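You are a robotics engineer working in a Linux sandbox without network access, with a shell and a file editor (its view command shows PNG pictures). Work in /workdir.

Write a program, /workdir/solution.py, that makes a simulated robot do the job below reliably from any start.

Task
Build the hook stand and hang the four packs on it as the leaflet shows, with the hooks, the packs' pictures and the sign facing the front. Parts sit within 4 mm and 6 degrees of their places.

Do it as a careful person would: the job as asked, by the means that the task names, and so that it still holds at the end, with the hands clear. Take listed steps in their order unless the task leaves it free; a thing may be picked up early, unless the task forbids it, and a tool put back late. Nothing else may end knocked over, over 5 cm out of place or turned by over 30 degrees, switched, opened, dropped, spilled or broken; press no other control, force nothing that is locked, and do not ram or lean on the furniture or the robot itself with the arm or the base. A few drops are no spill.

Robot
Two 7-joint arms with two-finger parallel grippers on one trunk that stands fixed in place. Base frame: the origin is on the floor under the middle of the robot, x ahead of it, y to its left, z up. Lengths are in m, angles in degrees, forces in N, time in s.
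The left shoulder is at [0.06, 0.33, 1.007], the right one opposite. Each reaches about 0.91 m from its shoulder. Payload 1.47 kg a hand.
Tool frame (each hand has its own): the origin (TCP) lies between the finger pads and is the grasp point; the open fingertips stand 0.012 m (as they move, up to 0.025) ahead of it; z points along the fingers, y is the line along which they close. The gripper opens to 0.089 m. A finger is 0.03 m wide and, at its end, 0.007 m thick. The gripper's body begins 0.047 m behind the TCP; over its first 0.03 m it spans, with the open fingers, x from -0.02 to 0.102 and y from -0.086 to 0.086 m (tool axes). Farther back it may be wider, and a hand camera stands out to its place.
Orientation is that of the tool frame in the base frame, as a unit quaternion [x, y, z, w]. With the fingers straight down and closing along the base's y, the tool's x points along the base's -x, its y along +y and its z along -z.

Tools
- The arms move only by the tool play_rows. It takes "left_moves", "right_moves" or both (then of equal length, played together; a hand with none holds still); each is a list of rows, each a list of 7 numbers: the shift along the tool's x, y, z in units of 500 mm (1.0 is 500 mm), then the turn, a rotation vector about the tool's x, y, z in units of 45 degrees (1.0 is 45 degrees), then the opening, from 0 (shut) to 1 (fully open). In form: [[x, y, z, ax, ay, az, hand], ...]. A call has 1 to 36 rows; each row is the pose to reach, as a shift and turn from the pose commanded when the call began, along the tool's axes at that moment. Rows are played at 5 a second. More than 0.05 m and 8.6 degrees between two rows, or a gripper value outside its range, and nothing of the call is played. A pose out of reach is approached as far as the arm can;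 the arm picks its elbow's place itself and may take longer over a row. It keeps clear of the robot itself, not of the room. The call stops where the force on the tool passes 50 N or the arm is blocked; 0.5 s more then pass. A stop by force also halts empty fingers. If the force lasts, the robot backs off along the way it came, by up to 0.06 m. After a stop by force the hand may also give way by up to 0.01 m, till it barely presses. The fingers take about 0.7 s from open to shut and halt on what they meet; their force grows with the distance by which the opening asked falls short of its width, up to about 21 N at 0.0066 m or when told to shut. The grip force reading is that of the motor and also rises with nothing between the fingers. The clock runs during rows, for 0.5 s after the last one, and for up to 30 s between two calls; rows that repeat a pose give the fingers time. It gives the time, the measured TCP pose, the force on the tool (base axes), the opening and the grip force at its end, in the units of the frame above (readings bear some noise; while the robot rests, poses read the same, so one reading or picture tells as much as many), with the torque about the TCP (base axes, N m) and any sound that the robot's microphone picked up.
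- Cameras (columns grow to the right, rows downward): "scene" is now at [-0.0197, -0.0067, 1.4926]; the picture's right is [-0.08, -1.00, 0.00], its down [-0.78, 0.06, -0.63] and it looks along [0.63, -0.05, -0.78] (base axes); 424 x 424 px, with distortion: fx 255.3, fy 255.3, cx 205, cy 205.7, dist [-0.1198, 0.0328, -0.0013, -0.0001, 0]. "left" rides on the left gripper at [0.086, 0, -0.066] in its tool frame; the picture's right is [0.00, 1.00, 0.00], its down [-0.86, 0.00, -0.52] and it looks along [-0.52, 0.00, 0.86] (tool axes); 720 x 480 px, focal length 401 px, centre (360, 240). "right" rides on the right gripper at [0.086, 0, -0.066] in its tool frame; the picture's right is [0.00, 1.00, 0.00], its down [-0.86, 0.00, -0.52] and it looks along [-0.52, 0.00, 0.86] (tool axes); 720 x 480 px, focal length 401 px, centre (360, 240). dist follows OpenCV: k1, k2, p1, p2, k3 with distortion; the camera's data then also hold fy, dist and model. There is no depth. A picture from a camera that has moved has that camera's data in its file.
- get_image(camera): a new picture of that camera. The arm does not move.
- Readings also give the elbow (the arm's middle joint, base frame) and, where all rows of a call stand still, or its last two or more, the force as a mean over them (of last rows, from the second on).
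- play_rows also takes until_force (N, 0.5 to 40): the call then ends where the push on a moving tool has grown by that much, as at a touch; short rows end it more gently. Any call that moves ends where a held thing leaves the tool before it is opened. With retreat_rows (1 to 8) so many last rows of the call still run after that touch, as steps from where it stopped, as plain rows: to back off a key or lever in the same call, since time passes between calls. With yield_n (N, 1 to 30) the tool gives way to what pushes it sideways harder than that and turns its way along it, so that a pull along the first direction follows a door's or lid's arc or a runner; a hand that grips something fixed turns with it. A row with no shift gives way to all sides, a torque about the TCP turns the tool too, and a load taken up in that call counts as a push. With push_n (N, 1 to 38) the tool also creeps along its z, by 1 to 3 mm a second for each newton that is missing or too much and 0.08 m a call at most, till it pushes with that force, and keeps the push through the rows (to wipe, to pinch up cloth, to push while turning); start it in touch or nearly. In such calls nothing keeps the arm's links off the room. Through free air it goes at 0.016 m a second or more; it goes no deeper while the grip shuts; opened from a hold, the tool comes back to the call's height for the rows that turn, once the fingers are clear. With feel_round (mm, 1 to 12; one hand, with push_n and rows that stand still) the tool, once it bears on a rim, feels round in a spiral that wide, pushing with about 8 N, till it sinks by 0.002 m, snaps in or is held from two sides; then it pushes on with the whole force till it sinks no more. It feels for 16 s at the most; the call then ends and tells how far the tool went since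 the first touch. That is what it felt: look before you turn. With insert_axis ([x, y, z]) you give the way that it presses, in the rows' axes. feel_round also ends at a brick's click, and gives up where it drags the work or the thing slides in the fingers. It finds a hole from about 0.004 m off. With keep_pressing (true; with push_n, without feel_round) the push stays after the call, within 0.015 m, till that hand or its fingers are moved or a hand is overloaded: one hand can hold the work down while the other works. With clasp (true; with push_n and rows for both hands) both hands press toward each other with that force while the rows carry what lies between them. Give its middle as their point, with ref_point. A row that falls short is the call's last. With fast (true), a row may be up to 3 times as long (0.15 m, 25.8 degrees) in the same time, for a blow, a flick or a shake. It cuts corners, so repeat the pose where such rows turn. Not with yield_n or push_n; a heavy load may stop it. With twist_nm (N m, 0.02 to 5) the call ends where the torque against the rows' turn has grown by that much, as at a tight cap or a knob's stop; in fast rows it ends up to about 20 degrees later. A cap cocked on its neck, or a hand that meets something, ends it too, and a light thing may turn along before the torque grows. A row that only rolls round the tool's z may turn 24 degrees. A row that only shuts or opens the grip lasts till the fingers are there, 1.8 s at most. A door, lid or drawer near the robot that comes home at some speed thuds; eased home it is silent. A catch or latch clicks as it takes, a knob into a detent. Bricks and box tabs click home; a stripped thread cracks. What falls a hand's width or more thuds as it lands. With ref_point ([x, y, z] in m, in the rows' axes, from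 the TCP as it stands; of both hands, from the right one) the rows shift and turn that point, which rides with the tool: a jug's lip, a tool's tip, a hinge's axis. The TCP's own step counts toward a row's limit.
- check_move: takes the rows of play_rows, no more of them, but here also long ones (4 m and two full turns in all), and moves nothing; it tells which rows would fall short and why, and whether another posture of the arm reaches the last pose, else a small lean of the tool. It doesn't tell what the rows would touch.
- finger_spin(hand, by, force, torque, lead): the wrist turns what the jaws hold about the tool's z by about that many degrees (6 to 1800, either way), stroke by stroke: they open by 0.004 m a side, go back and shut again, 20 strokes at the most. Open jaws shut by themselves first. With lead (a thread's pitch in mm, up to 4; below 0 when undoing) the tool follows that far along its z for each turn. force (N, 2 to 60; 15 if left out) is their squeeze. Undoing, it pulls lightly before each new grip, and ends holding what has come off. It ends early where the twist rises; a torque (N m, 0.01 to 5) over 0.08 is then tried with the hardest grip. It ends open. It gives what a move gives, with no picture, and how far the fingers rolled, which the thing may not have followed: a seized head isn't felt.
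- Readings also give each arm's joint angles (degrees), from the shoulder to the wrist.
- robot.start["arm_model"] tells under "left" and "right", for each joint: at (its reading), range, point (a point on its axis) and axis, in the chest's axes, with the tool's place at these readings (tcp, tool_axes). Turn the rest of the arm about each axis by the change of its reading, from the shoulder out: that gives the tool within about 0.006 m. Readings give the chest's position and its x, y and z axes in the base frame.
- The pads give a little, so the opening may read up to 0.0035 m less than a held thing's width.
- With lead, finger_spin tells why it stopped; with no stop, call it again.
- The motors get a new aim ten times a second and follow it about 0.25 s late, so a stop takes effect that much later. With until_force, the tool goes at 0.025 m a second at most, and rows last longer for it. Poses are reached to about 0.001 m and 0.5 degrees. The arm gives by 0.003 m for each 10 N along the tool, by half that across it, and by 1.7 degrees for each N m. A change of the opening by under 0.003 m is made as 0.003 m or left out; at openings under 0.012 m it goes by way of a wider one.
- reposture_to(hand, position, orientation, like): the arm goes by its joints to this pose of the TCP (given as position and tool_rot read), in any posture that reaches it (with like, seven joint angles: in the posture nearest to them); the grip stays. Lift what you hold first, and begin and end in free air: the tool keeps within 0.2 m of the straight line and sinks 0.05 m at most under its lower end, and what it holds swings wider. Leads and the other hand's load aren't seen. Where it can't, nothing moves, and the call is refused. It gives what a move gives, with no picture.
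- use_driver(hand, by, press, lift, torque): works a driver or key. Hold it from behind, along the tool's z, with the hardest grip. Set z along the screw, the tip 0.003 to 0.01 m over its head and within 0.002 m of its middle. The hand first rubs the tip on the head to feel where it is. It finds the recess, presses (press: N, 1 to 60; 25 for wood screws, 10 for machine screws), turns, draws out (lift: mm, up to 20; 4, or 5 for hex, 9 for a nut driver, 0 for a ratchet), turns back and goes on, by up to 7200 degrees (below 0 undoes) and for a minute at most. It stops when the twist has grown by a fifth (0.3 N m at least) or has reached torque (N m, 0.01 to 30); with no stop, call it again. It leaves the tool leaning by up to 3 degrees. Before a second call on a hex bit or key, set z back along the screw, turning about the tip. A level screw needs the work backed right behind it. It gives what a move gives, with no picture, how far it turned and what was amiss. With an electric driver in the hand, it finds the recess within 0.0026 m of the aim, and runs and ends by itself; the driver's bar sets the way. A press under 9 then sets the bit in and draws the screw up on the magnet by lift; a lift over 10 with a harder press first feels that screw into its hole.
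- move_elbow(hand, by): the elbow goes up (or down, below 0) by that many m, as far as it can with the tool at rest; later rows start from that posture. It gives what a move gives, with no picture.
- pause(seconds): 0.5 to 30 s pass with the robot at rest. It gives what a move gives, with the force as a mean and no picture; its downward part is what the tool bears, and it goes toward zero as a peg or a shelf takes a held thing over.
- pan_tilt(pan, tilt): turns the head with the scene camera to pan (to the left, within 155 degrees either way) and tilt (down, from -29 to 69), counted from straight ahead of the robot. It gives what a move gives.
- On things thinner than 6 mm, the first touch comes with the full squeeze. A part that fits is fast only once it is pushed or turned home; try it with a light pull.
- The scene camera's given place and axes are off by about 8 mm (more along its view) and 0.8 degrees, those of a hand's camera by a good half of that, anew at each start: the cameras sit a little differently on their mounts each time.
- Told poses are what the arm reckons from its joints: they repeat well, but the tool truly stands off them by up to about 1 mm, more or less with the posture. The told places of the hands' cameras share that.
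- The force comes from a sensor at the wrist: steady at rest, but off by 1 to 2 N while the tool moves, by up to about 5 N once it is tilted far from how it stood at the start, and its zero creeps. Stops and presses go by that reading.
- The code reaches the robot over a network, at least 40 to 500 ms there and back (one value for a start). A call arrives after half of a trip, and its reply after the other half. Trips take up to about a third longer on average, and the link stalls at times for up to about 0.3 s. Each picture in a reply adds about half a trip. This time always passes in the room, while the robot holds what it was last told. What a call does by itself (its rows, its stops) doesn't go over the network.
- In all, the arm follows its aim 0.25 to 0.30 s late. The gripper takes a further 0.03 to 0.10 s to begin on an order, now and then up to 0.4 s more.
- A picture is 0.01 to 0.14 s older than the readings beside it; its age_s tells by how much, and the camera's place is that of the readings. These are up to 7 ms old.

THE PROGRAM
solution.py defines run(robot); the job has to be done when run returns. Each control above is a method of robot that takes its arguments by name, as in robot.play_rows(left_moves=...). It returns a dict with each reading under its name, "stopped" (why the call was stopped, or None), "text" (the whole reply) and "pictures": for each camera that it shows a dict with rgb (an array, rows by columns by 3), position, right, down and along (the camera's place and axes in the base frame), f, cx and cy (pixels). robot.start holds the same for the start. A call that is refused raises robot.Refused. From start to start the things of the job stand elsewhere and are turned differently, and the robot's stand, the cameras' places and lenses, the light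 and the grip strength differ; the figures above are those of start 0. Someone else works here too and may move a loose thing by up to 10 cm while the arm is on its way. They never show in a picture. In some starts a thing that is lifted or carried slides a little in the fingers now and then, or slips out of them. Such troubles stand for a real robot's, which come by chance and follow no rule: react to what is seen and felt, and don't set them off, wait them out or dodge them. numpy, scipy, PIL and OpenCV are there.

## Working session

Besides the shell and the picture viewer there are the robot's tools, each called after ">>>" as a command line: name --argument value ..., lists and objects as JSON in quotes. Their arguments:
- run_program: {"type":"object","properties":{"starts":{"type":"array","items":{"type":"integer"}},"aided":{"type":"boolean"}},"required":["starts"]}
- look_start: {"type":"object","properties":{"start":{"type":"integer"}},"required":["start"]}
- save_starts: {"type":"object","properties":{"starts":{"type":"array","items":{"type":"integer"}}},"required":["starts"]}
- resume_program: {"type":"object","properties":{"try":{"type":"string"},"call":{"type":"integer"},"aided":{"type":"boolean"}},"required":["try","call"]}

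Start 0 reads:
t: 0.0
left_position: [0.4349, 0.1588, 1.0532]
left_tool_rot: [-0.001, 1.0, 0.0, 0.0]
left_wrist_force: [0.0, 0.0, 0.0]
left_ft_torque: [0.0, 0.0, 0.0]
left_grip_width: 0.0888
left_grasp_force: 0.2
left_joint angles: [40.1, -13.5, -13.8, 116.5, -3.3, 76.6, -152.5]
left_elbow: [0.054, 0.352, 1.304]
right_position: [0.4078, -0.2181, 1.054]
right_tool_rot: [0.0, 1.0, 0.001, 0.001]
right_wrist_force: [0.0, 0.0, 0.0]
right_ft_torque: [0.0, 0.0, 0.0]
right_grip_width: 0.0888
right_grasp_force: 0.0
right_joint angles: [78.3, -35.5, -45.5, 123.3, -24.6, 83.8, -138.7]
right_elbow: [0.068, -0.4749, 1.2669]
chest position: [0.0001, -0.0001, 1.007]
chest axes: [[1.0, -0.0002, 0.0], [0.0002, 1.0, 0.0], [0.0, 0.0, 1.0]]
head pan, tilt: [-4.7, 51.1]
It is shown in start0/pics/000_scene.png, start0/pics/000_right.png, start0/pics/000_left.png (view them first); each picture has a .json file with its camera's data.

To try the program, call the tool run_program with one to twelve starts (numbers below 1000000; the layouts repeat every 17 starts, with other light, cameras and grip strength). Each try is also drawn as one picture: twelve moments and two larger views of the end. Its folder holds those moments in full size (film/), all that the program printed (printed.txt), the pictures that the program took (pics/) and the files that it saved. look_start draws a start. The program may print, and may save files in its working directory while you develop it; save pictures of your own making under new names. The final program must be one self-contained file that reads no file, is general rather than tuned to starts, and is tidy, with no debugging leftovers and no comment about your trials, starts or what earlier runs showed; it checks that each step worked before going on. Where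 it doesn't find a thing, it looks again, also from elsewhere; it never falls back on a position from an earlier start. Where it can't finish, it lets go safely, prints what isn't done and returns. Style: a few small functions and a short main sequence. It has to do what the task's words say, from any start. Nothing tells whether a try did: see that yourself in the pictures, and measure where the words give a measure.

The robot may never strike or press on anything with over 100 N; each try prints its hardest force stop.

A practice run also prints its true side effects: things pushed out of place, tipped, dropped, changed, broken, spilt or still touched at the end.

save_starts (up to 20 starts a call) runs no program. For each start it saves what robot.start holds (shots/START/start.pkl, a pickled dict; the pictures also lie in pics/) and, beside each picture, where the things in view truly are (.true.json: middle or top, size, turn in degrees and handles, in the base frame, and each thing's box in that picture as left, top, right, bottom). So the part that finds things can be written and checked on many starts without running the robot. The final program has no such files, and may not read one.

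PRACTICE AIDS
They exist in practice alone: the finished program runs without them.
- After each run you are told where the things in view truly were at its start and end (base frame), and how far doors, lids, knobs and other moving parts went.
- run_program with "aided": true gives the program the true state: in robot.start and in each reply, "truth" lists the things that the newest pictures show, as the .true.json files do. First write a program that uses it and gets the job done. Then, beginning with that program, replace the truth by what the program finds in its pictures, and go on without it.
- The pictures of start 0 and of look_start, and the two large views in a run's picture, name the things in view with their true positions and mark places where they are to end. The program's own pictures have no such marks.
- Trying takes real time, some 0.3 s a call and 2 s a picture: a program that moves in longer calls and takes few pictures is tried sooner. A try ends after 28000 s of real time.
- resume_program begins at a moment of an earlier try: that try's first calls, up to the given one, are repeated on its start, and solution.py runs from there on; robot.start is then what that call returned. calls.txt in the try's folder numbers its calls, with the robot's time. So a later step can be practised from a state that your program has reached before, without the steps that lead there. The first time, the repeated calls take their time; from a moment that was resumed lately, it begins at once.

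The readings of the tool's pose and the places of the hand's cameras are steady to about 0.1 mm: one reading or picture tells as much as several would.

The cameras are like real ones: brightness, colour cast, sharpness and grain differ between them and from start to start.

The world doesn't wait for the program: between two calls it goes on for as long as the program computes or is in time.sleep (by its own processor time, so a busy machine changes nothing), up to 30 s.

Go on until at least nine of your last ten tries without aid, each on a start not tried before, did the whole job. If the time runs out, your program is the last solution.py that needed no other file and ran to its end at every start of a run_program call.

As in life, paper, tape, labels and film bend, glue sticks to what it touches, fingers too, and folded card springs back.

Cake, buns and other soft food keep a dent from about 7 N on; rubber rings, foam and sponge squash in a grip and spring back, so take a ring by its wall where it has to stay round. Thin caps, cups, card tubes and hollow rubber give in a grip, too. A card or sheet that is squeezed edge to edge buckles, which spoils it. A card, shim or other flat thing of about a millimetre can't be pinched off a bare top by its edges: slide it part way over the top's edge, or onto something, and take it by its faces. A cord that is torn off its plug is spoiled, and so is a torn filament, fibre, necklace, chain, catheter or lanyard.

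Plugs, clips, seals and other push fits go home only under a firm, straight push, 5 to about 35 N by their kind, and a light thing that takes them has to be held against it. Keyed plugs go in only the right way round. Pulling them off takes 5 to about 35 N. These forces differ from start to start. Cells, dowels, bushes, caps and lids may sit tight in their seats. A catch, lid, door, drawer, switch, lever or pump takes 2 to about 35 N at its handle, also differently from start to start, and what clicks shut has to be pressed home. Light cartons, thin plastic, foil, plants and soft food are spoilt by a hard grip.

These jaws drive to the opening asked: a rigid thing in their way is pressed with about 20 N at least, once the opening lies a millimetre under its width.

```bash
cd /workdir; ls -laR . | head -50; cat start0/pics/*.json; nproc; python3 -c "import cv2,scipy,numpy;print(cv2.__version__,scipy.__version__,numpy.__version__)"
```

```text
.:
total 16
drwxr-xr-x  4 agent agent 4096 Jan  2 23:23 .
drwxr-xr-x 22 root  root  4096 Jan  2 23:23 ..
drwxr-xr-x  2 agent agent 4096 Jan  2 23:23 pics
drwxr-xr-x  3 agent agent 4096 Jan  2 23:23 start0

./pics:
total 8
drwxr-xr-x 2 agent agent 4096 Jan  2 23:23 .
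drwxr-xr-x 4 agent agent 4096 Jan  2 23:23 ..

./start0:
total 12
drwxr-xr-x 3 agent agent 4096 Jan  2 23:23 .
drwxr-xr-x 4 agent agent 4096 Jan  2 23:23 ..
drwxr-xr-x 2 agent agent 4096 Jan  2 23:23 pics

./start0/pics:
total 1104
drwxr-xr-x 2 agent agent   4096 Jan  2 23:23 .
drwxr-xr-x 3 agent agent   4096 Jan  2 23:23 ..
-rw-r--r-- 1 agent agent    192 Jan  1  1970 000_left.json
-rw-r--r-- 1 agent agent 365655 Jan  1  1970 000_left.png
-rw-r--r-- 1 agent agent    195 Jan  1  1970 000_right.json
-rw-r--r-- 1 agent agent 449001 Jan  1  1970 000_right.png
-rw-r--r-- 1 agent agent    280 Jan  1  1970 000_scene.json
-rw-r--r-- 1 agent agent 288789 Jan  1  1970 000_scene.png
{"position": [0.3494, 0.158, 1.1197], "right": [-0.0021, 1.0, 0.0008], "down": [0.856, 0.0014, 0.5171], "along": [0.5171, 0.0018, -0.856], "f": 400.7, "cx": 360.0, "cy": 240.0, "age_s": 0.032}{"position": [0.3212, -0.2184, 1.1199], "right": [-0.0019, 1.0, 0.002], "down": [0.8555, 0.0005, 0.5178], "along": [0.5178, 0.0027, -0.8555], "f": 400.7, "cx": 360.0, "cy": 240.0, "age_s": 0.027}{"position": [-0.0197, -0.0067, 1.4926], "right": [-0.0815, -0.9967, 0.0], "down": [-0.7751, 0.0634, -0.6286], "along": [0.6265, -0.0512, -0.7777], "f": 255.3, "cx": 205.0, "cy": 205.7, "fy": 255.3, "dist": [-0.1198, 0.0328, -0.0013, -0.0001, 0], "model": "radial", "age_s": 0.02}2
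4.12.0 1.16.1 2.3.5
```

View /workdir/start0/pics/000_scene.png

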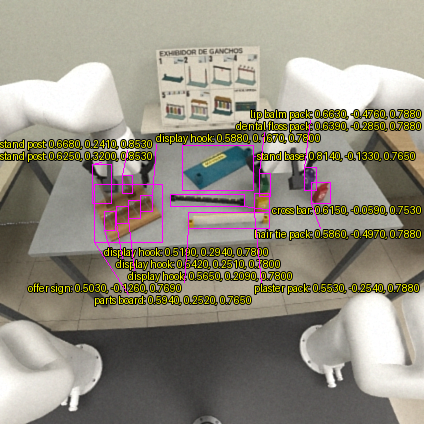

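View /workdir/start0/pics/000_right.png

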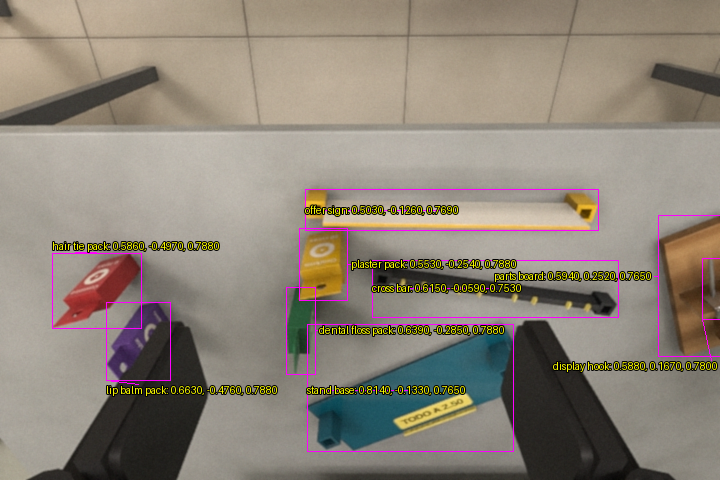

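View /workdir/start0/pics/000_left.png

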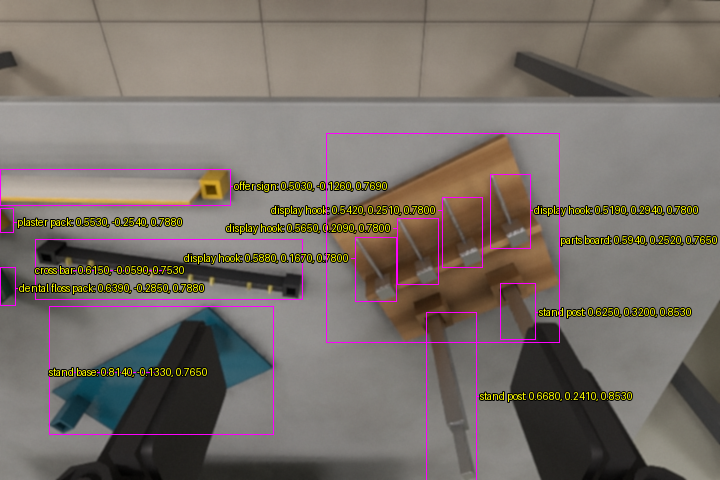

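>>> save_starts --starts '[0,1,2,3,4,5,6,7,8,9,10,11,12,13,14,15,16]'

```text
shots/0: start.pkl, pics/000_scene.true.json, pics/000_right.true.json, pics/000_left.true.json
shots/1: start.pkl, pics/000_scene.true.json, pics/000_right.true.json, pics/000_left.true.json
shots/2: start.pkl, pics/000_scene.true.json, pics/000_right.true.json, pics/000_left.true.json
shots/3: start.pkl, pics/000_scene.true.json, pics/000_right.true.json, pics/000_left.true.json
shots/4: start.pkl, pics/000_scene.true.json, pics/000_right.true.json, pics/000_left.true.json
shots/5: start.pkl, pics/000_scene.true.json, pics/000_right.true.json, pics/000_left.true.json
shots/6: start.pkl, pics/000_scene.true.json, pics/000_right.true.json, pics/000_left.true.json
shots/7: start.pkl, pics/000_scene.true.json, pics/000_right.true.json, pics/000_left.true.json
shots/8: start.pkl, pics/000_scene.true.json, pics/000_right.true.json, pics/000_left.true.json
shots/9: start.pkl, pics/000_scene.true.json, pics/000_right.true.json, pics/000_left.true.json
shots/10: start.pkl, pics/000_scene.true.json, pics/000_right.true.json, pics/000_left.true.json
shots/11: start.pkl, pics/000_scene.true.json, pics/000_right.true.json, pics/000_left.true.json
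shots/12: start.pkl, pics/000_scene.true.json, pics/000_right.true.json, pics/000_left.true.json
shots/13: start.pkl, pics/000_scene.true.json, pics/000_right.true.json, pics/000_left.true.json
shots/14: start.pkl, pics/000_scene.true.json, pics/000_right.true.json, pics/000_left.true.json
shots/15: start.pkl, pics/000_scene.true.json, pics/000_right.true.json, pics/000_left.true.json
shots/16: start.pkl, pics/000_scene.true.json, pics/000_right.true.json, pics/000_left.true.json
```

>>> look_start --start 1

```text
t: 0.0
left_position: [0.5583, 0.3183, 0.9793]
left_tool_rot: [0.0, 1.0, 0.0, 0.001]
left_wrist_force: [0.0, 0.0, 0.0]
left_ft_torque: [0.0, 0.0, 0.0]
left_grip_width: 0.0888
left_grasp_force: 0.0
left_joint angles: [107.8, -37.0, -89.0, 106.7, -38.1, 77.2, -151.1]
left_elbow: [0.1641, 0.4808, 1.2418]
right_position: [0.3824, -0.0841, 1.0717]
right_tool_rot: [0.0, 1.0, 0.001, 0.001]
right_wrist_force: [0.0, 0.0, 0.0]
right_ft_torque: [0.0, 0.0, 0.0]
right_grip_width: 0.0888
right_grasp_force: 0.0
right_joint angles: [45.5, -14.5, -7.1, 114.7, -1.7, 79.5, -141.1]
right_elbow: [0.0478, -0.351, 1.3039]
chest position: [-0.0002, -0.0001, 1.007]
chest axes: [[1.0, -0.0002, 0.0], [0.0002, 1.0, 0.0], [0.0, 0.0, 1.0]]
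head pan, tilt: [7.7, 55.3]
pictures: runs/002_start1/pics/000_scene.png, runs/002_start1/pics/000_right.png, runs/002_start1/pics/000_left.png
```

```bash
cd /workdir; ls shots/0 shots/0/pics; cat shots/0/pics/000_scene.true.json; echo; python3 -c "
import pickle
s=pickle.load(open('shots/0/start.pkl','rb'))
for k,v in s.items():
    if k!='pictures': print(k,repr(v))
print({k:list(v.keys()) for k,v in s['pictures'].items()})
"
```

```text
shots/0:
pics
start.pkl

shots/0/pics:
000_left.json
000_left.png
000_left.true.json
000_right.json
000_right.png
000_right.true.json
000_scene.json
000_scene.png
000_scene.true.json
{"time_s": 0.0, "things": [{"name": "stand base", "centre": [0.814, -0.133, 0.765], "size": [0.31, 0.13, 0.05], "yaw": 122.0, "tilt": 0, "foot_top_z": [0.74, 0.79], "box": [182, 145, 253, 190]}, {"name": "stand post", "centre": [0.625, 0.32, 0.853], "size": [0.016, 0.016, 0.202], "yaw": -61.0, "tilt": 0, "foot_top_z": [0.752, 0.954], "box": [92, 164, 111, 203]}, {"name": "stand post", "centre": [0.668, 0.241, 0.853], "size": [0.016, 0.016, 0.202], "yaw": -61.0, "tilt": 0, "foot_top_z": [0.752, 0.954], "box": [122, 175, 132, 193]}, {"name": "cross bar", "centre": [0.615, -0.059, 0.753], "size": [0.289, 0.019, 0.026], "yaw": 80.0, "tilt": 0, "foot_top_z": [0.74, 0.766], "box": [170, 194, 244, 206]}, {"name": "display hook", "centre": [0.519, 0.294, 0.78], "size": [0.018, 0.076, 0.024], "yaw": -61.0, "tilt": 1, "foot_top_z": [0.767, 0.793], "box": [104, 211, 115, 230]}, {"name": "display hook", "centre": [0.542, 0.251, 0.78], "size": [0.018, 0.076, 0.024], "yaw": -61.0, "tilt": 1, "foot_top_z": [0.767, 0.793], "box": [116, 206, 128, 223]}, {"name": "display hook", "centre": [0.565, 0.209, 0.78], "size": [0.018, 0.076, 0.024], "yaw": -61.0, "tilt": 1, "foot_top_z":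 [0.767, 0.793], "box": [128, 200, 140, 218]}, {"name": "display hook", "centre": [0.588, 0.167, 0.78], "size": [0.018, 0.076, 0.024], "yaw": -61.0, "tilt": 1, "foot_top_z": [0.767, 0.793], "box": [140, 195, 152, 211]}, {"name": "hair tie pack", "centre": [0.586, -0.497, 0.788], "size": [0.04, 0.024, 0.097], "yaw": -73.0, "tilt": 0, "foot_top_z": [0.74, 0.837], "box": [311, 182, 330, 203]}, {"name": "dental floss pack", "centre": [0.639, -0.285, 0.788], "size": [0.04, 0.024, 0.097], "yaw": 177.0, "tilt": 0, "foot_top_z": [0.74, 0.837], "box": [259, 173, 270, 196]}, {"name": "plaster pack", "centre": [0.553, -0.254, 0.788], "size": [0.04, 0.024, 0.097], "yaw": -78.0, "tilt": 0, "foot_top_z": [0.74, 0.837], "box": [254, 193, 269, 212]}, {"name": "lip balm pack", "centre": [0.663, -0.476, 0.788], "size": [0.04, 0.024, 0.097], "yaw": -167.0, "tilt": 0, "foot_top_z": [0.74, 0.837], "box": [304, 167, 316, 190]}, {"name": "offer sign", "centre": [0.503, -0.126, 0.769], "size": [0.289, 0.019, 0.058], "yaw": 89.0, "tilt": 0, "foot_top_z": [0.74, 0.798], "box": [188, 212, 269, 228]}, {"name": "parts board", "centre": [0.594, 0.252, 0.765], "size": [0.2, 0.2, 0.05], "yaw": -61.0, "tilt": 0, "foot_top_z": [0.74, 0.79], "box": [94, 184, 162, 242]}]}
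stopped None
text 't: 0.0\nleft_position: [0.4349, 0.1588, 1.0532]\nleft_tool_rot: [-0.001, 1.0, 0.0, 0.0]\nleft_wrist_force: [0.0, 0.0, 0.0]\nleft_ft_torque: [0.0, 0.0, 0.0]\nleft_grip_width: 0.0888\nleft_grasp_force: 0.2\nleft_joint angles: [40.1, -13.5, -13.8, 116.5, -3.3, 76.6, -152.5]\nleft_elbow: [0.054, 0.352, 1.304]\nright_position: [0.4078, -0.2181, 1.054]\nright_tool_rot: [0.0, 1.0, 0.001, 0.001]\nright_wrist_force: [0.0, 0.0, 0.0]\nright_ft_torque: [0.0, 0.0, 0.0]\nright_grip_width: 0.0888\nright_grasp_force: 0.0\nright_joint angles: [78.3, -35.5, -45.5, 123.3, -24.6, 83.8, -138.7]\nright_elbow: [0.068, -0.4749, 1.2669]\nchest position: [0.0001, -0.0001, 1.007]\nchest axes: [[1.0, -0.0002, 0.0], [0.0002, 1.0, 0.0], [0.0, 0.0, 1.0]]\nhead pan, tilt: [-4.7, 51.1]'
t 0.0
left_position [0.4349, 0.1588, 1.0532]
left_tool_rot [-0.001, 1.0, 0.0, 0.0]
left_wrist_force [0.0, 0.0, 0.0]
left_ft_torque [0.0, 0.0, 0.0]
left_grip_width 0.0888
left_grasp_force 0.2
left_joint angles [40.1, -13.5, -13.8, 116.5, -3.3, 76.6, -152.5]
left_elbow [0.054, 0.352, 1.304]
right_position [0.4078, -0.2181, 1.054]
right_tool_rot [0.0, 1.0, 0.001, 0.001]
right_wrist_force [0.0, 0.0, 0.0]
right_ft_torque [0.0, 0.0, 0.0]
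right_grip_width 0.0888
right_grasp_force 0.0
right_joint angles [78.3, -35.5, -45.5, 123.3, -24.6, 83.8, -138.7]
right_elbow [0.068, -0.4749, 1.2669]
chest position [0.0001, -0.0001, 1.007]
chest axes [[1.0, -0.0002, 0.0], [0.0002, 1.0, 0.0], [0.0, 0.0, 1.0]]
head pan, tilt [-4.7, 51.1]
arm_model {'left': {'at': [40.07, -13.47, -13.77, 116.51, -3.3, 76.63, -152.5], 'range': [[-175.0, 175.0], [-116.0, 118.0], [-175.0, 175.0], [-3.0, 181.0], [-175.0, 175.0], [-95.0, 178.0], [-175.0, 175.0]], 'point': [[0.06, 0.33, 0.0], [0.06, 0.33, 0.0], [0.0078, 0.374, 0.2849], [0.0537, 0.3516, 0.2968], [0.3674, 0.1938, 0.2928], [0.3674, 0.1938, 0.2928], [0.4349, 0.1588, 0.1958]], 'axis': [[0.0, 0.0, -1.0], [0.6438, 0.7652, 0.0], [0.1783, -0.15, -0.9725], [0.4481, 0.8923, -0.0555], [-0.8635, 0.4481, 0.2315], [0.4607, 0.8876, 0.0005], [-0.0001, -0.0006, 1.0]], 'slides': [False, False, False, False, False, False, False], 'tcp': [0.4349, 0.1589, 0.046], 'tool_axes': [[-1.0, -0.0011, -0.0001], [-0.0011, 1.0, 0.0006], [0.0001, 0.0006, -1.0]]}, 'right': {'at': [78.25, -35.46, -45.52, 123.26, -24.56, 83.76, -138.69], 'range': [[-175.0, 175.0], [-116.0, 118.0], [-175.0, 175.0], [-3.0, 181.0], [-175.0, 175.0], [-95.0, 178.0], [-175.0, 175.0]], 'point': [[0.06, -0.33, 0.0], [0.06, -0.33, 0.0], [0.0254, -0.4964, 0.2386], [0.0682, -0.4747, 0.26], [0.3507, -0.2689, 0.2935], [0.3507, -0.2689, 0.2935], [0.4078, -0.2185, 0.1967]], 'axis': [[0.0, 0.0, 1.0], [-0.9791, 0.2036, 0.0], [-0.1181, -0.568, 0.8145], [-0.5676, 0.7116, 0.414], [0.7461, 0.6572, -0.1067], [-0.6609, 0.7504, 0.0008], [0.0011, 0.0019, -1.0]], 'slides': [False, False, False, False, False, False, False], 'tcp': [0.408, -0.2182, 0.0469], 'tool_axes': [[-1.0, -0.0011, -0.0011], [-0.0011, 1.0, 0.0019], [0.0011, 0.0019, -1.0]]}}
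{'scene': ['position', 'right', 'down', 'along', 'f', 'cx', 'cy', 'fy', 'dist', 'model', 'age_s', 'rgb'], 'right': ['position', 'right', 'down', 'along', 'f', 'cx', 'cy', 'age_s', 'rgb'], 'left': ['position', 'right', 'down', 'along', 'f', 'cx', 'cy', 'age_s', 'rgb']}
```

```bash
cd /workdir; mkdir -p tmp; python3 -c "
import cv2,numpy as np
ims=[cv2.imread(f'shots/{i}/pics/000_scene.png') for i in range(17)]
for k in range(3):
    sub=[cv2.resize(im[:300],None,fx=1.6,fy=1.6,interpolation=cv2.INTER_CUBIC) for im in ims[k*6:k*6+6]]
    while len(sub)<6: sub.append(sub[0]*0)
    cv2.imwrite(f'tmp/m{k}.png',np.vstack([np.hstack(sub[:3]),np.hstack(sub[3:])]))
"
```

```text
(no output)
```

View /workdir/tmp/m0.png

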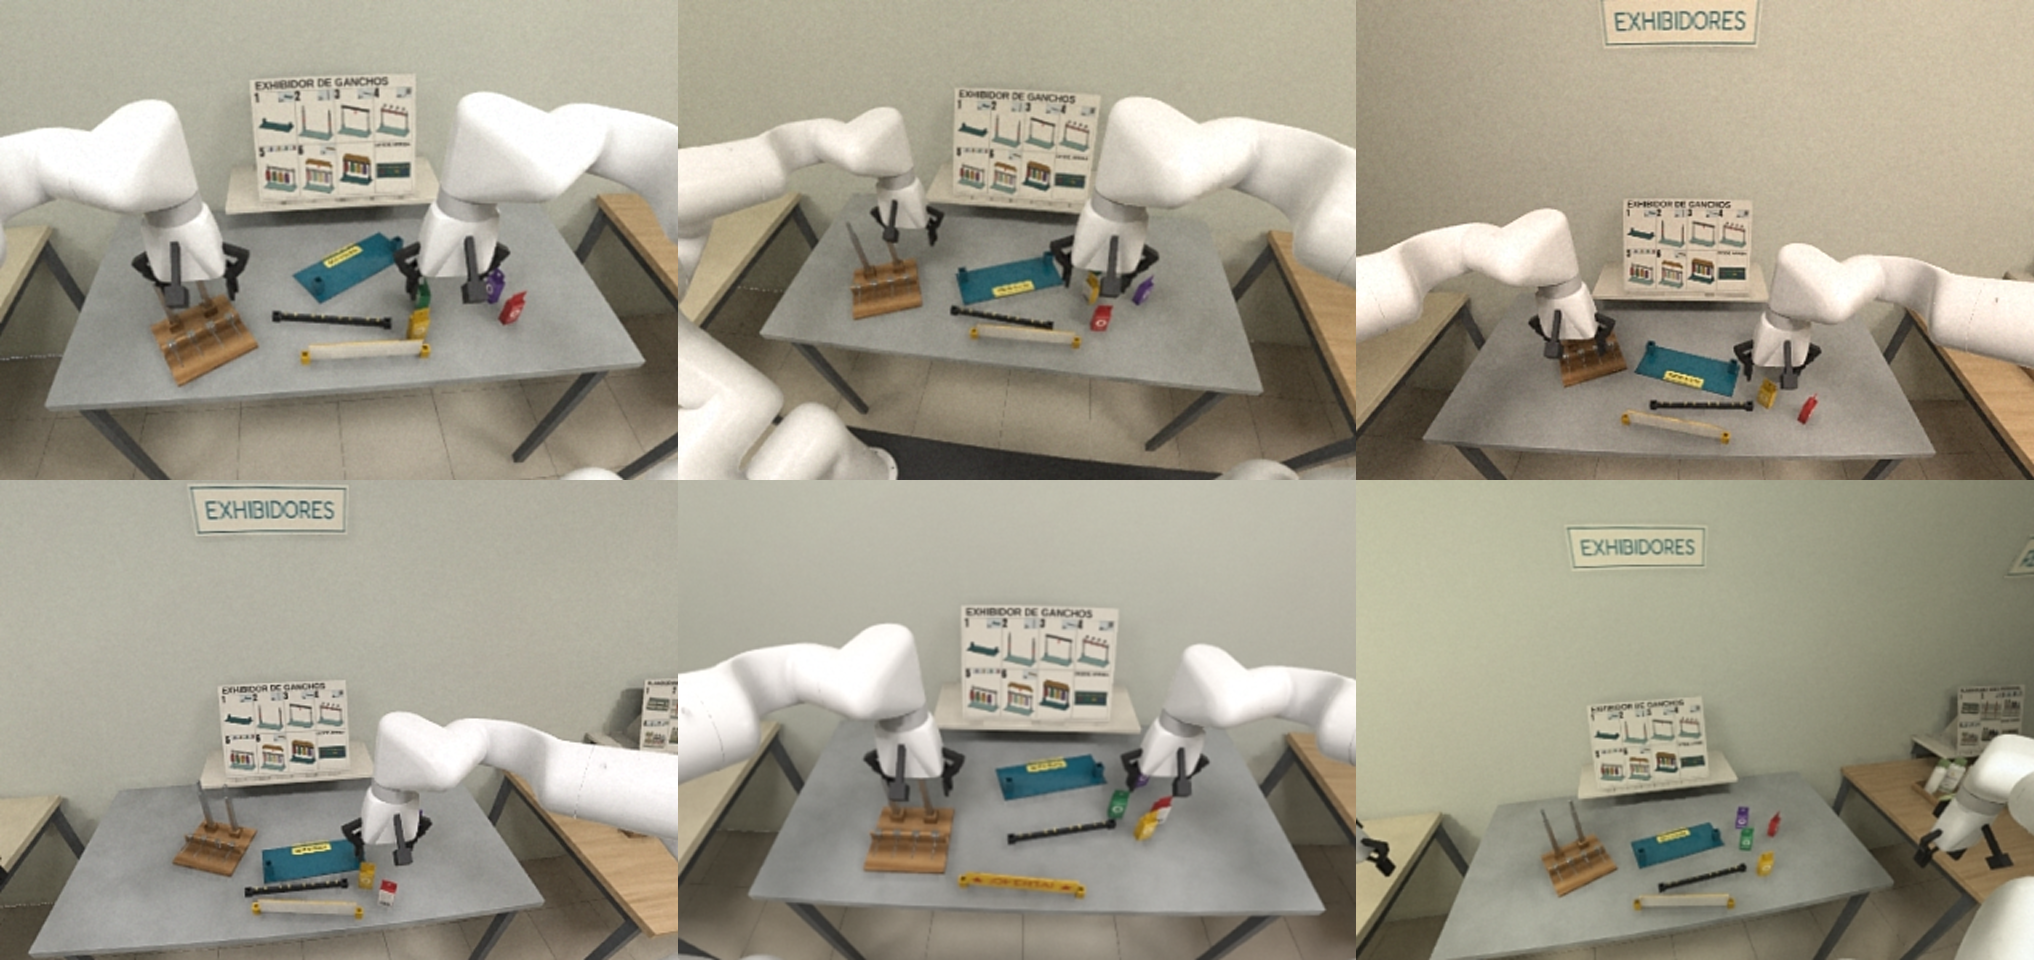

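View /workdir/tmp/m1.png

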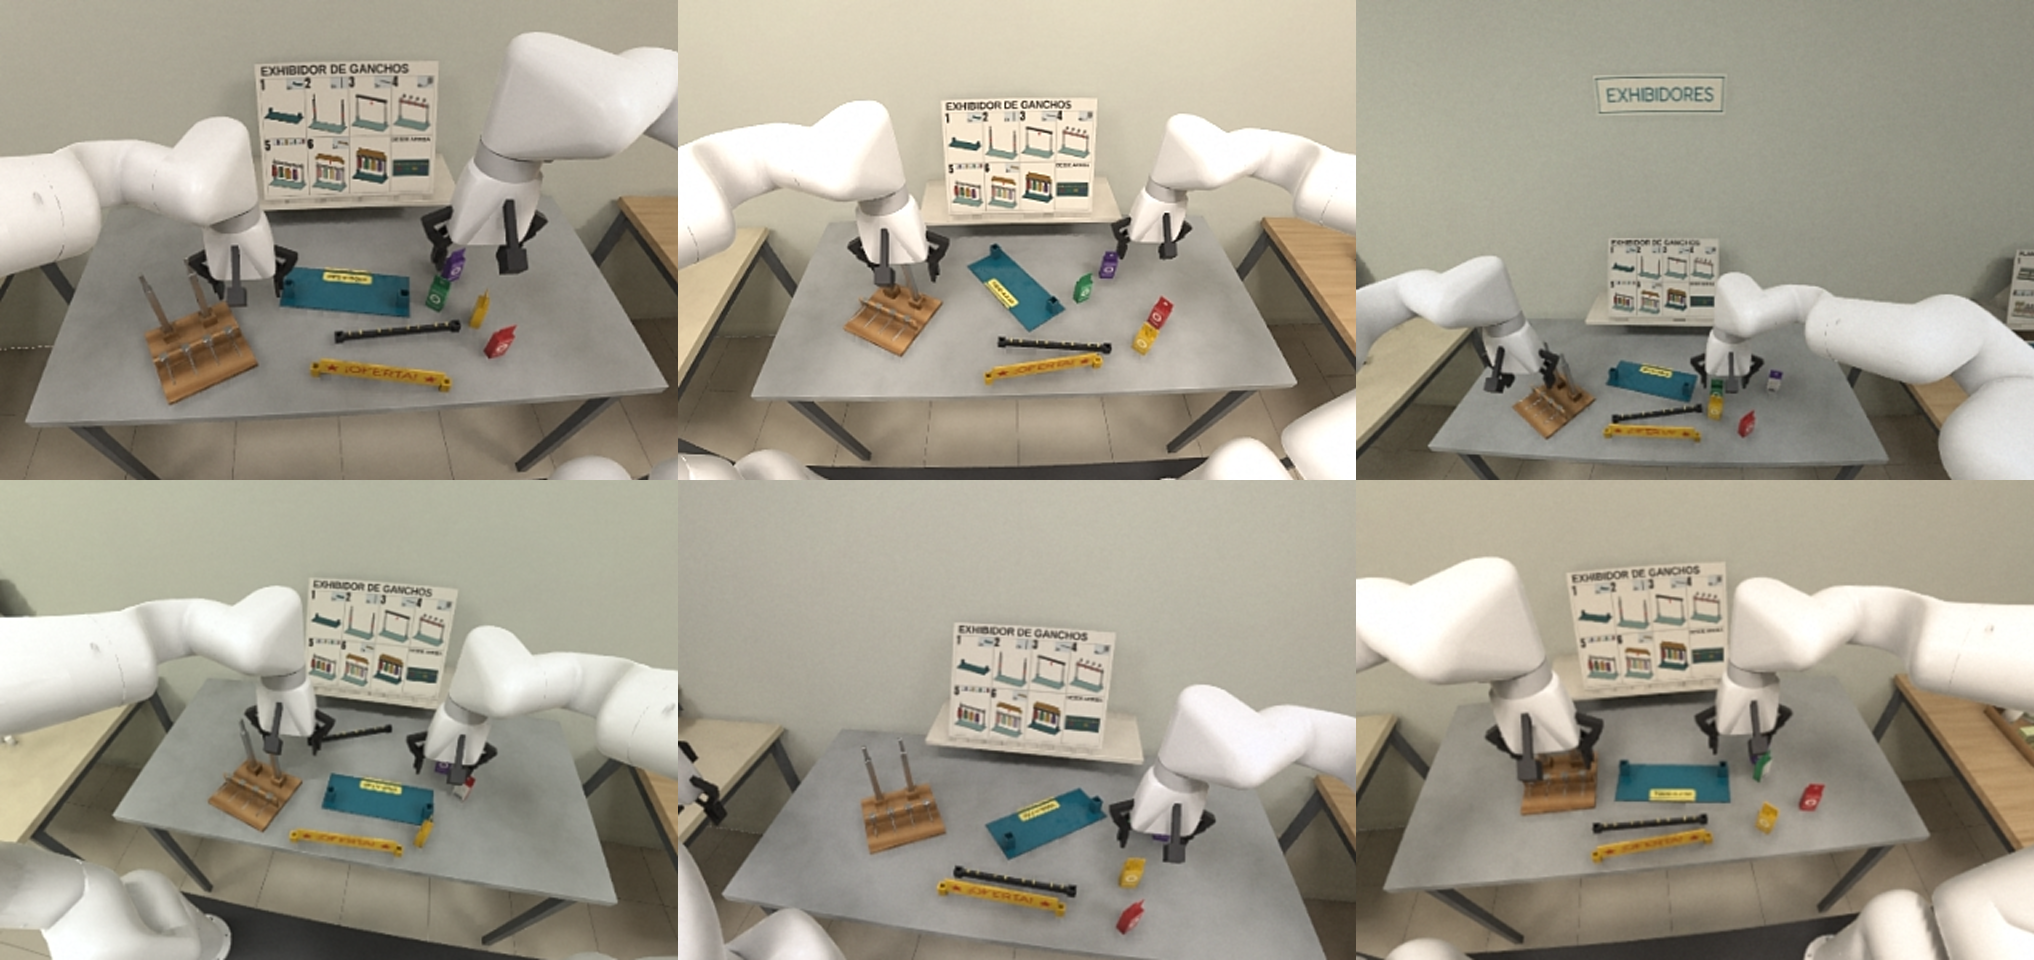

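View /workdir/tmp/m2.png

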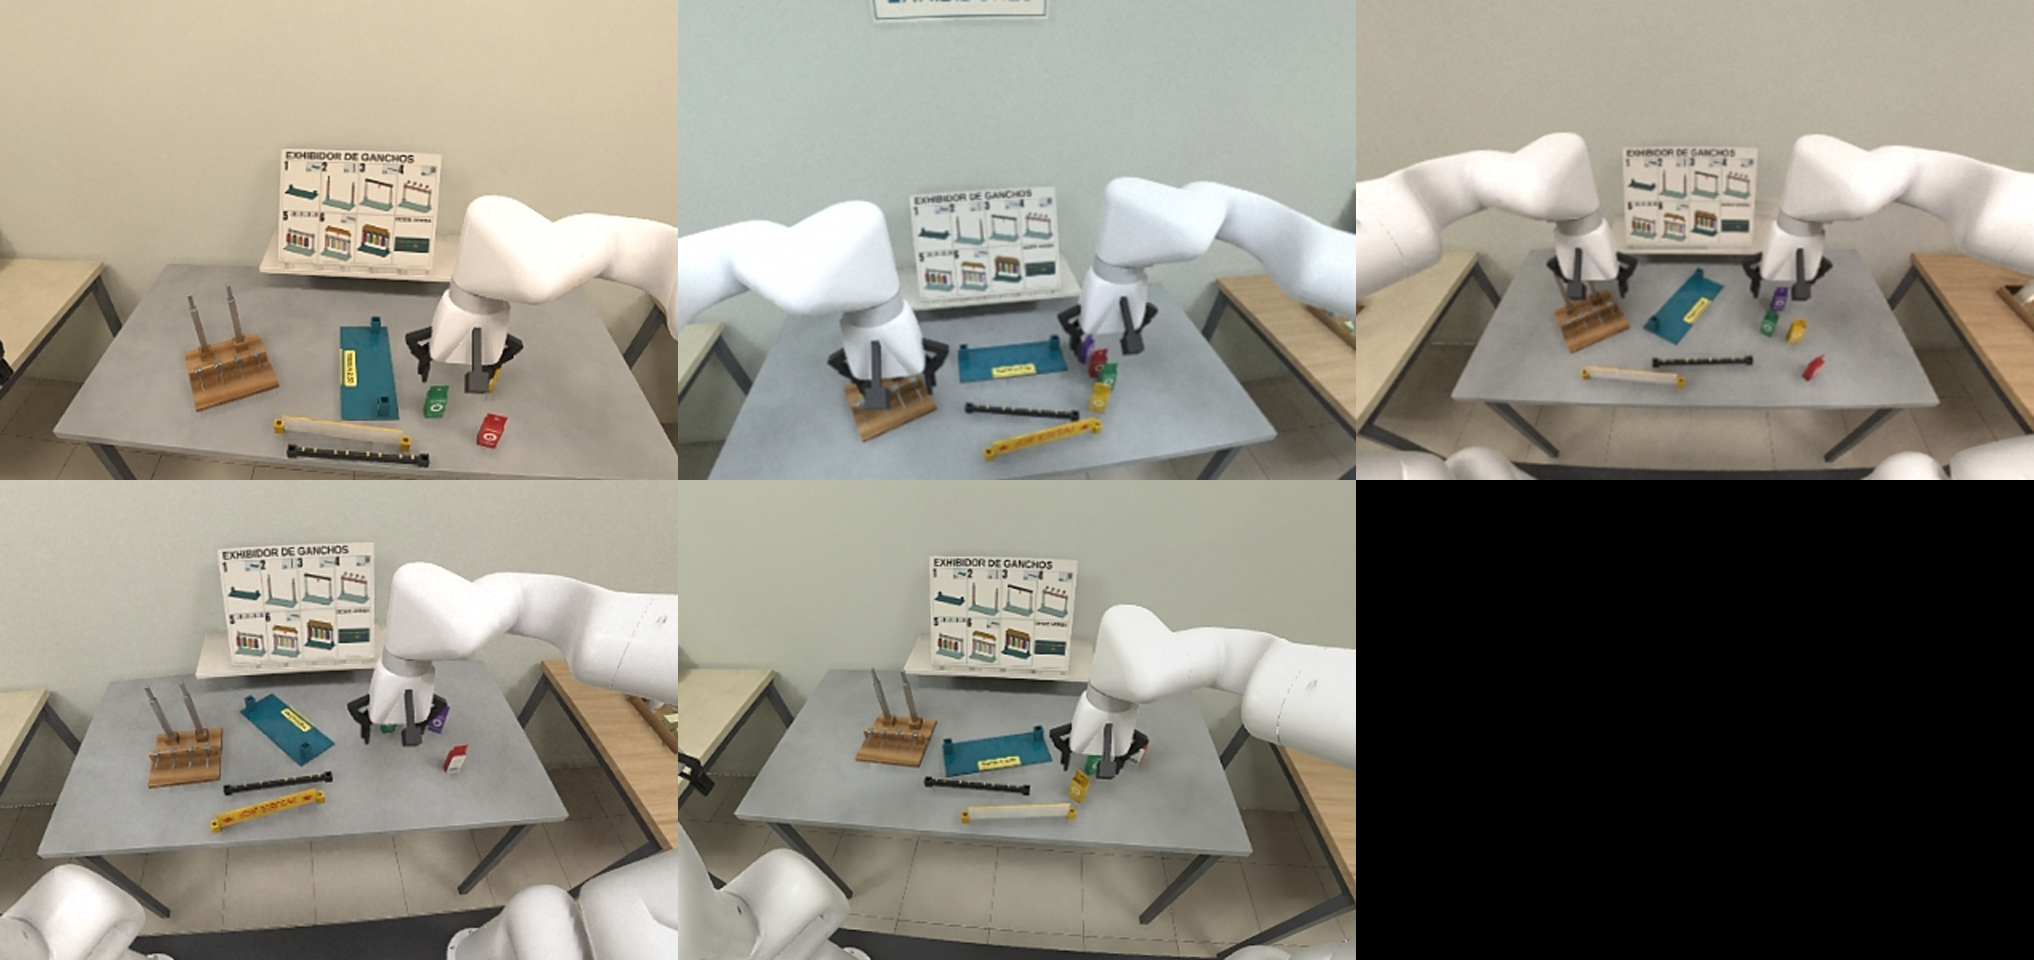

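```bash
cd /workdir; python3 -c "
import pickle,json
for i in range(17):
    s=pickle.load(open(f'shots/{i}/start.pkl','rb'))
    print(i,s['left_position'],s['left_tool_rot'],s['right_position'],s['right_tool_rot'],s['head pan, tilt'],s['chest position'])
    T=json.load(open(f'shots/{i}/pics/000_scene.true.json'))['things']
    print('   ',' | '.join(f\"{t['name'].split()[0][:4]}{t['name'].split()[-1][:2]} {t['centre'][0]:.2f},{t['centre'][1]:.2f},{t['yaw']:.0f}\" for t in T if t['name'] not in('display hook','stand post')), T[0]['foot_top_z'])
    print('   ',set((t['name'].split()[-1],tuple(t['size'])) for t in T)-{('base',(0.31,0.13,0.05)),('post',(0.016,0.016,0.202)),('bar',(0.289,0.019,0.026)),('hook',(0.018,0.076,0.024)),('pack',(0.04,0.024,0.097)),('sign',(0.289,0.019,0.058)),('board',(0.2,0.2,0.05))})
"
```

```text
0 [0.4349, 0.1588, 1.0532] [-0.001, 1.0, 0.0, 0.0] [0.4078, -0.2181, 1.054] [0.0, 1.0, 0.001, 0.001] [-4.7, 51.1] [0.0001, -0.0001, 1.007]
    stanba 0.81,-0.13,122 | crosba 0.61,-0.06,80 | hairpa 0.59,-0.50,-73 | dentpa 0.64,-0.28,177 | plaspa 0.55,-0.25,-78 | lippa 0.66,-0.48,-167 | offesi 0.50,-0.13,89 | partbo 0.59,0.25,-61 [0.74, 0.79]
    set()
1 [0.5583, 0.3183, 0.9793] [0.0, 1.0, 0.0, 0.001] [0.3824, -0.0841, 1.0717] [0.0, 1.0, 0.001, 0.001] [7.7, 55.3] [-0.0002, -0.0001, 1.007]
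    stanba 0.67,0.10,-67 | crosba 0.52,0.10,-94 | hairpa 0.53,-0.16,-85 | dentpa 0.74,-0.16,-128 | plaspa 0.63,-0.14,34 | lippa 0.64,-0.29,-47 | offesi 0.46,0.03,91 | partbo 0.59,0.47,-68 [0.74, 0.79]
    set()
2 [0.4474, 0.2381, 1.0474] [0.0, 1.0, 0.0, 0.0] [0.4333, -0.1626, 0.998] [0.0, 1.0, 0.0, 0.0] [2.3, 41.4] [0.0001, 0.0002, 1.007]
    stanba 0.67,0.02,-106 | crosba 0.52,-0.02,91 | hairpa 0.49,-0.31,-42 | dentpa 0.78,-0.23,-76 | plaspa 0.54,-0.21,-134 | lippa 0.62,-0.29,-68 | offesi 0.45,0.05,80 | partbo 0.71,0.34,-66 [0.74, 0.79]
    set()
3 [0.456, 0.661, 1.0057] [0.0, 1.0, 0.001, 0.0] [0.4264, -0.1805, 1.0291] [0.001, 1.0, 0.0, 0.0] [-7.2, 40.6] [-0.0, -0.0002, 1.0069]
    stanba 0.67,-0.06,94 | crosba 0.56,0.00,-90 | hairpa 0.49,-0.24,62 | dentpa 0.76,-0.31,-100 | plaspa 0.56,-0.20,-110 | offesi 0.48,-0.02,81 [0.74, 0.79]
    set()
4 [0.4282, 0.1758, 1.0294] [0.0, 1.0, 0.0, 0.0] [0.4959, -0.2799, 0.9827] [0.0, 1.0, 0.001, 0.001] [1.6, 50.0] [0.0001, -0.0001, 1.0071]
    stanba 0.75,-0.10,105 | crosba 0.54,-0.12,-78 | hairpa 0.59,-0.38,106 | dentpa 0.61,-0.27,-97 | plaspa 0.54,-0.33,-69 | lippa 0.74,-0.36,-69 | offesi 0.38,-0.01,-94 | partbo 0.51,0.27,-90 [0.74, 0.79]
    set()
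5 [0.496, 0.6062, 1.0328] [0.0, 1.0, 0.0, 0.0] [0.2976, -0.6526, 1.034] [0.0, 1.0, 0.001, 0.0] [-11.1, 38.5] [-0.0, -0.0001, 1.0071]
    stanba 0.74,-0.13,99 | crosba 0.57,-0.19,-84 | hairpa 0.73,-0.49,-50 | dentpa 0.68,-0.36,-106 | plaspa 0.56,-0.38,-87 | lippa 0.79,-0.39,-105 | offesi 0.49,-0.11,80 [0.74, 0.79]
    set()
6 [0.4532, 0.0952, 0.9797] [0.0, 1.0, 0.0, 0.0] [0.3945, -0.2418, 1.0885] [0.0, 1.0, 0.0, 0.0] [-3.0, 53.3] [0.0001, 0.0, 1.0072]
    stanba 0.65,-0.10,80 | crosba 0.51,-0.20,-87 | hairpa 0.45,-0.41,-77 | dentpa 0.59,-0.30,-130 | plaspa 0.54,-0.39,158 | lippa 0.68,-0.36,-68 | offesi 0.39,-0.14,-101 | partbo 0.49,0.24,-64 [0.74, 0.79]
    set()
7 [0.4278, 0.1772, 1.0516] [0.001, 1.0, 0.0, 0.001] [0.5504, -0.3074, 0.984] [0.001, 1.0, 0.0, 0.001] [-1.4, 53.9] [-0.0, -0.0002, 1.007]
    stanba 0.67,-0.03,-145 | crosba 0.46,-0.12,-96 | hairpa 0.53,-0.41,-143 | dentpa 0.63,-0.22,-63 | plaspa 0.45,-0.35,-136 | lippa 0.72,-0.31,-93 | offesi 0.39,-0.09,-82 | partbo 0.57,0.31,-117 [0.74, 0.79]
    set()
8 [0.4288, 0.3477, 1.059] [0.001, 1.0, 0.0, 0.001] [0.5061, -0.0933, 0.9902] [0.0, 1.0, 0.0, 0.0] [1.1, 35.8] [0.0001, 0.0001, 1.007]
    stanba 0.74,0.13,77 | crosba 0.59,0.09,101 | hairpa 0.53,-0.18,-53 | dentpa 0.66,-0.10,-97 | plaspa 0.59,-0.09,-109 | lippa 0.70,-0.30,72 | offesi 0.51,0.10,-91 | partbo 0.62,0.45,-124 [0.74, 0.79]
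    set()
9 [0.4236, 0.1865, 1.029] [0.0, 1.0, 0.0, 0.0] [0.4468, -0.1208, 0.9927] [0.0, 1.0, 0.0, 0.0] [10.2, 55.3] [-0.0, -0.0001, 1.007]
    stanba 0.53,-0.01,89 | crosba 0.77,0.11,-66 | hairpa 0.59,-0.24,57 | dentpa 0.67,-0.25,-48 | plaspa 0.42,-0.13,-21 | lippa 0.68,-0.19,-99 | offesi 0.37,0.06,-88 | partbo 0.49,0.35,-109 [0.74, 0.79]
    set()
10 [0.3363, 0.6199, 1.0424] [0.0, 1.0, 0.0, 0.0] [0.4233, -0.1871, 1.0056] [0.001, 1.0, 0.001, 0.0] [7.4, 46.4] [-0.0, -0.0, 1.0071]
    stanba 0.68,-0.01,126 | crosba 0.47,0.05,-93 | hairpa 0.40,-0.20,-49 | dentpa 0.71,-0.25,-95 | plaspa 0.51,-0.21,-86 | lippa 0.67,-0.31,-94 | offesi 0.42,0.08,-93 [0.74, 0.79]
    set()
11 [0.3628, 0.1472, 1.086] [0.0, 1.0, 0.0, 0.0] [0.4316, -0.167, 1.0219] [0.0, 1.0, 0.0, -0.001] [-6.4, 55.4] [-0.0001, -0.0, 1.0071]
    stanba 0.57,-0.04,-98 | crosba 0.44,0.03,-91 | hairpa 0.46,-0.39,-101 | dentpa 0.57,-0.29,130 | plaspa 0.41,-0.26,-135 | lippa 0.64,-0.30,-83 | offesi 0.37,0.02,-85 | partbo 0.61,0.27,-90 [0.74, 0.79]
    set()
12 [0.3406, 0.6156, 1.0491] [0.0, 1.0, 0.0, 0.0] [0.4402, -0.1422, 1.021] [0.0, 1.0, 0.0, 0.0] [6.0, 42.1] [-0.0, -0.0001, 1.0071]
    stanba 0.69,-0.01,-175 | crosba 0.44,0.00,-90 | hairpa 0.50,-0.27,-102 | dentpa 0.57,-0.16,-82 | plaspa 0.66,-0.29,-118 | lippa 0.80,-0.33,38 | offesi 0.49,0.04,86 [0.74, 0.79]
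    set()
13 [0.3746, 0.1118, 1.0856] [0.001, 1.0, 0.0, 0.0] [0.4343, -0.234, 1.0745] [0.0, 1.0, 0.0, 0.0] [-7.5, 40.7] [-0.0002, -0.0, 1.0069]
    stanba 0.74,-0.12,-90 | crosba 0.55,-0.11,-103 | hairpa 0.65,-0.35,-85 | dentpa 0.60,-0.35,-90 | plaspa 0.54,-0.31,-117 | lippa 0.71,-0.33,-50 | offesi 0.45,-0.15,-82 | partbo 0.64,0.23,-66 [0.74, 0.79]
    set()
14 [0.4219, 0.1919, 1.0709] [0.0, 1.0, 0.001, 0.001] [0.4302, -0.1712, 1.064] [0.001, 1.0, 0.0, 0.001] [1.8, 50.6] [0.0001, -0.0001, 1.0069]
    stanba 0.69,0.02,-32 | crosba 0.46,-0.03,-88 | hairpa 0.42,-0.33,-54 | dentpa 0.58,-0.23,-124 | plaspa 0.55,-0.31,-87 | lippa 0.69,-0.28,-88 | offesi 0.40,0.17,85 | partbo 0.62,0.34,-58 [0.74, 0.79]
    set()
15 [0.3298, 0.6261, 1.0381] [0.0, 1.0, 0.0, 0.0] [0.4294, -0.1735, 1.025] [0.0, 1.0, 0.001, 0.0] [-4.5, 56.6] [-0.0002, 0.0002, 1.007]
    stanba 0.76,0.05,37 | crosba 0.54,0.07,-85 | hairpa 0.56,-0.41,96 | dentpa 0.73,-0.26,-77 | plaspa 0.68,-0.33,-82 | lippa 0.72,-0.41,-120 | offesi 0.45,0.09,-76 [0.74, 0.79]
    set()
16 [0.3162, 0.6378, 1.0206] [0.0, 1.0, 0.0, 0.0] [0.4445, -0.126, 1.0022] [0.0, 1.0, 0.0, 0.0] [5.3, 54.7] [-0.0001, 0.0001, 1.007]
    stanba 0.71,0.09,-74 | crosba 0.57,0.13,-92 | hairpa 0.71,-0.32,59 | dentpa 0.67,-0.19,-64 | plaspa 0.57,-0.14,-133 | lippa 0.76,-0.20,-92 | offesi 0.48,0.01,97 [0.74, 0.79]
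    set()
```

```bash
cd /workdir; mkdir -p dev; cat > dev/lib0.py <<'EOF'
import numpy as np, cv2, pickle, time, os
from scipy.spatial.transform import Rotation as Rot

def rz(a): return Rot.from_euler('z', a, degrees=True).as_matrix()
def ry(a): return Rot.from_euler('y', a, degrees=True).as_matrix()
def rx(a): return Rot.from_euler('x', a, degrees=True).as_matrix()
DOWN = np.diag([-1., 1., -1.])
def tool(yaw=0, pitch=0): return rz(yaw) @ ry(-pitch) @ DOWN

class Hand:
    def __init__(s, robot, side):
        s.robot, s.side, s.grip = robot, side, 1.0
        s.read(robot.start)
    def read(s, r):
        s.r = r
        s.p = np.array(r[s.side + '_position']); s.R = Rot.from_quat(r[s.side + '_tool_rot']).as_matrix()
        s.f = np.array(r[s.side + '_wrist_force']); s.w = r[s.side + '_grip_width']
        return r
    def move(s, p=None, R=None, grip=None, step=0.04, turn=8, **kw):
        p = s.p if p is None else np.array(p, float); R = s.R if R is None else R
        if grip is not None: s.grip = grip
        d = s.R.T @ (p - s.p); w = Rot.from_matrix(s.R.T @ R).as_rotvec(degrees=True)
        n = int(max(1, np.ceil(np.linalg.norm(d) / step), np.ceil(np.linalg.norm(w) / turn)))
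        n = min(n, 36)
        rows = [[*(d * k / n / .5), *(w * k / n / 45), s.grip] for k in range(1, n + 1)]
        r = s.read(s.robot.play_rows(**{s.side + '_moves': [[float(x) for x in q] for q in rows]}, **kw))
        print(s.side, 't', r['t'], 'err', np.round((s.p - p) * 1000, 1), 'f', s.f, 'w', s.w, r['stopped'], r[s.side + '_joint angles'])
        return r
    def look(s, target, dist, yaw=0, pitch=0):
        R = tool(yaw, pitch)
        cam = np.array(target) - R @ np.array([-.517, 0, .856]) * dist
        return s.move(cam - R @ np.array([.086, 0, -.066]), R)
    def snap(s, name):
        r = s.robot.get_image(camera=s.side)
        pickle.dump(r, open(name + '.pkl', 'wb'))
        return r
EOF
cat dev/lib0.py - > solution.py <<'EOF'
def run(robot):
    print(os.getcwd(), [m for m in dir(robot) if m[0] != '_'])
    print(robot.start.get('truth'))
    L, R = Hand(robot, 'left'), Hand(robot, 'right')
    r = L.move([0.40, 0.35, 1.08])
    print({k: (v if k != 'pictures' else list(v)) for k, v in r.items()})
    R.move([0.65, -0.1, 1.08], tool(0, 45)); r = R.snap('leaf1')
    print({k: (v if k != 'pictures' else list(v)) for k, v in r.items()})
    R.move([0.85, -0.1, 1.08], tool(0, 50)); R.snap('leaf2')
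    R.move([0.92, -0.1, 1.05], tool(0, 60)); R.snap('leaf3')
EOF
```

```text
(no output)
```

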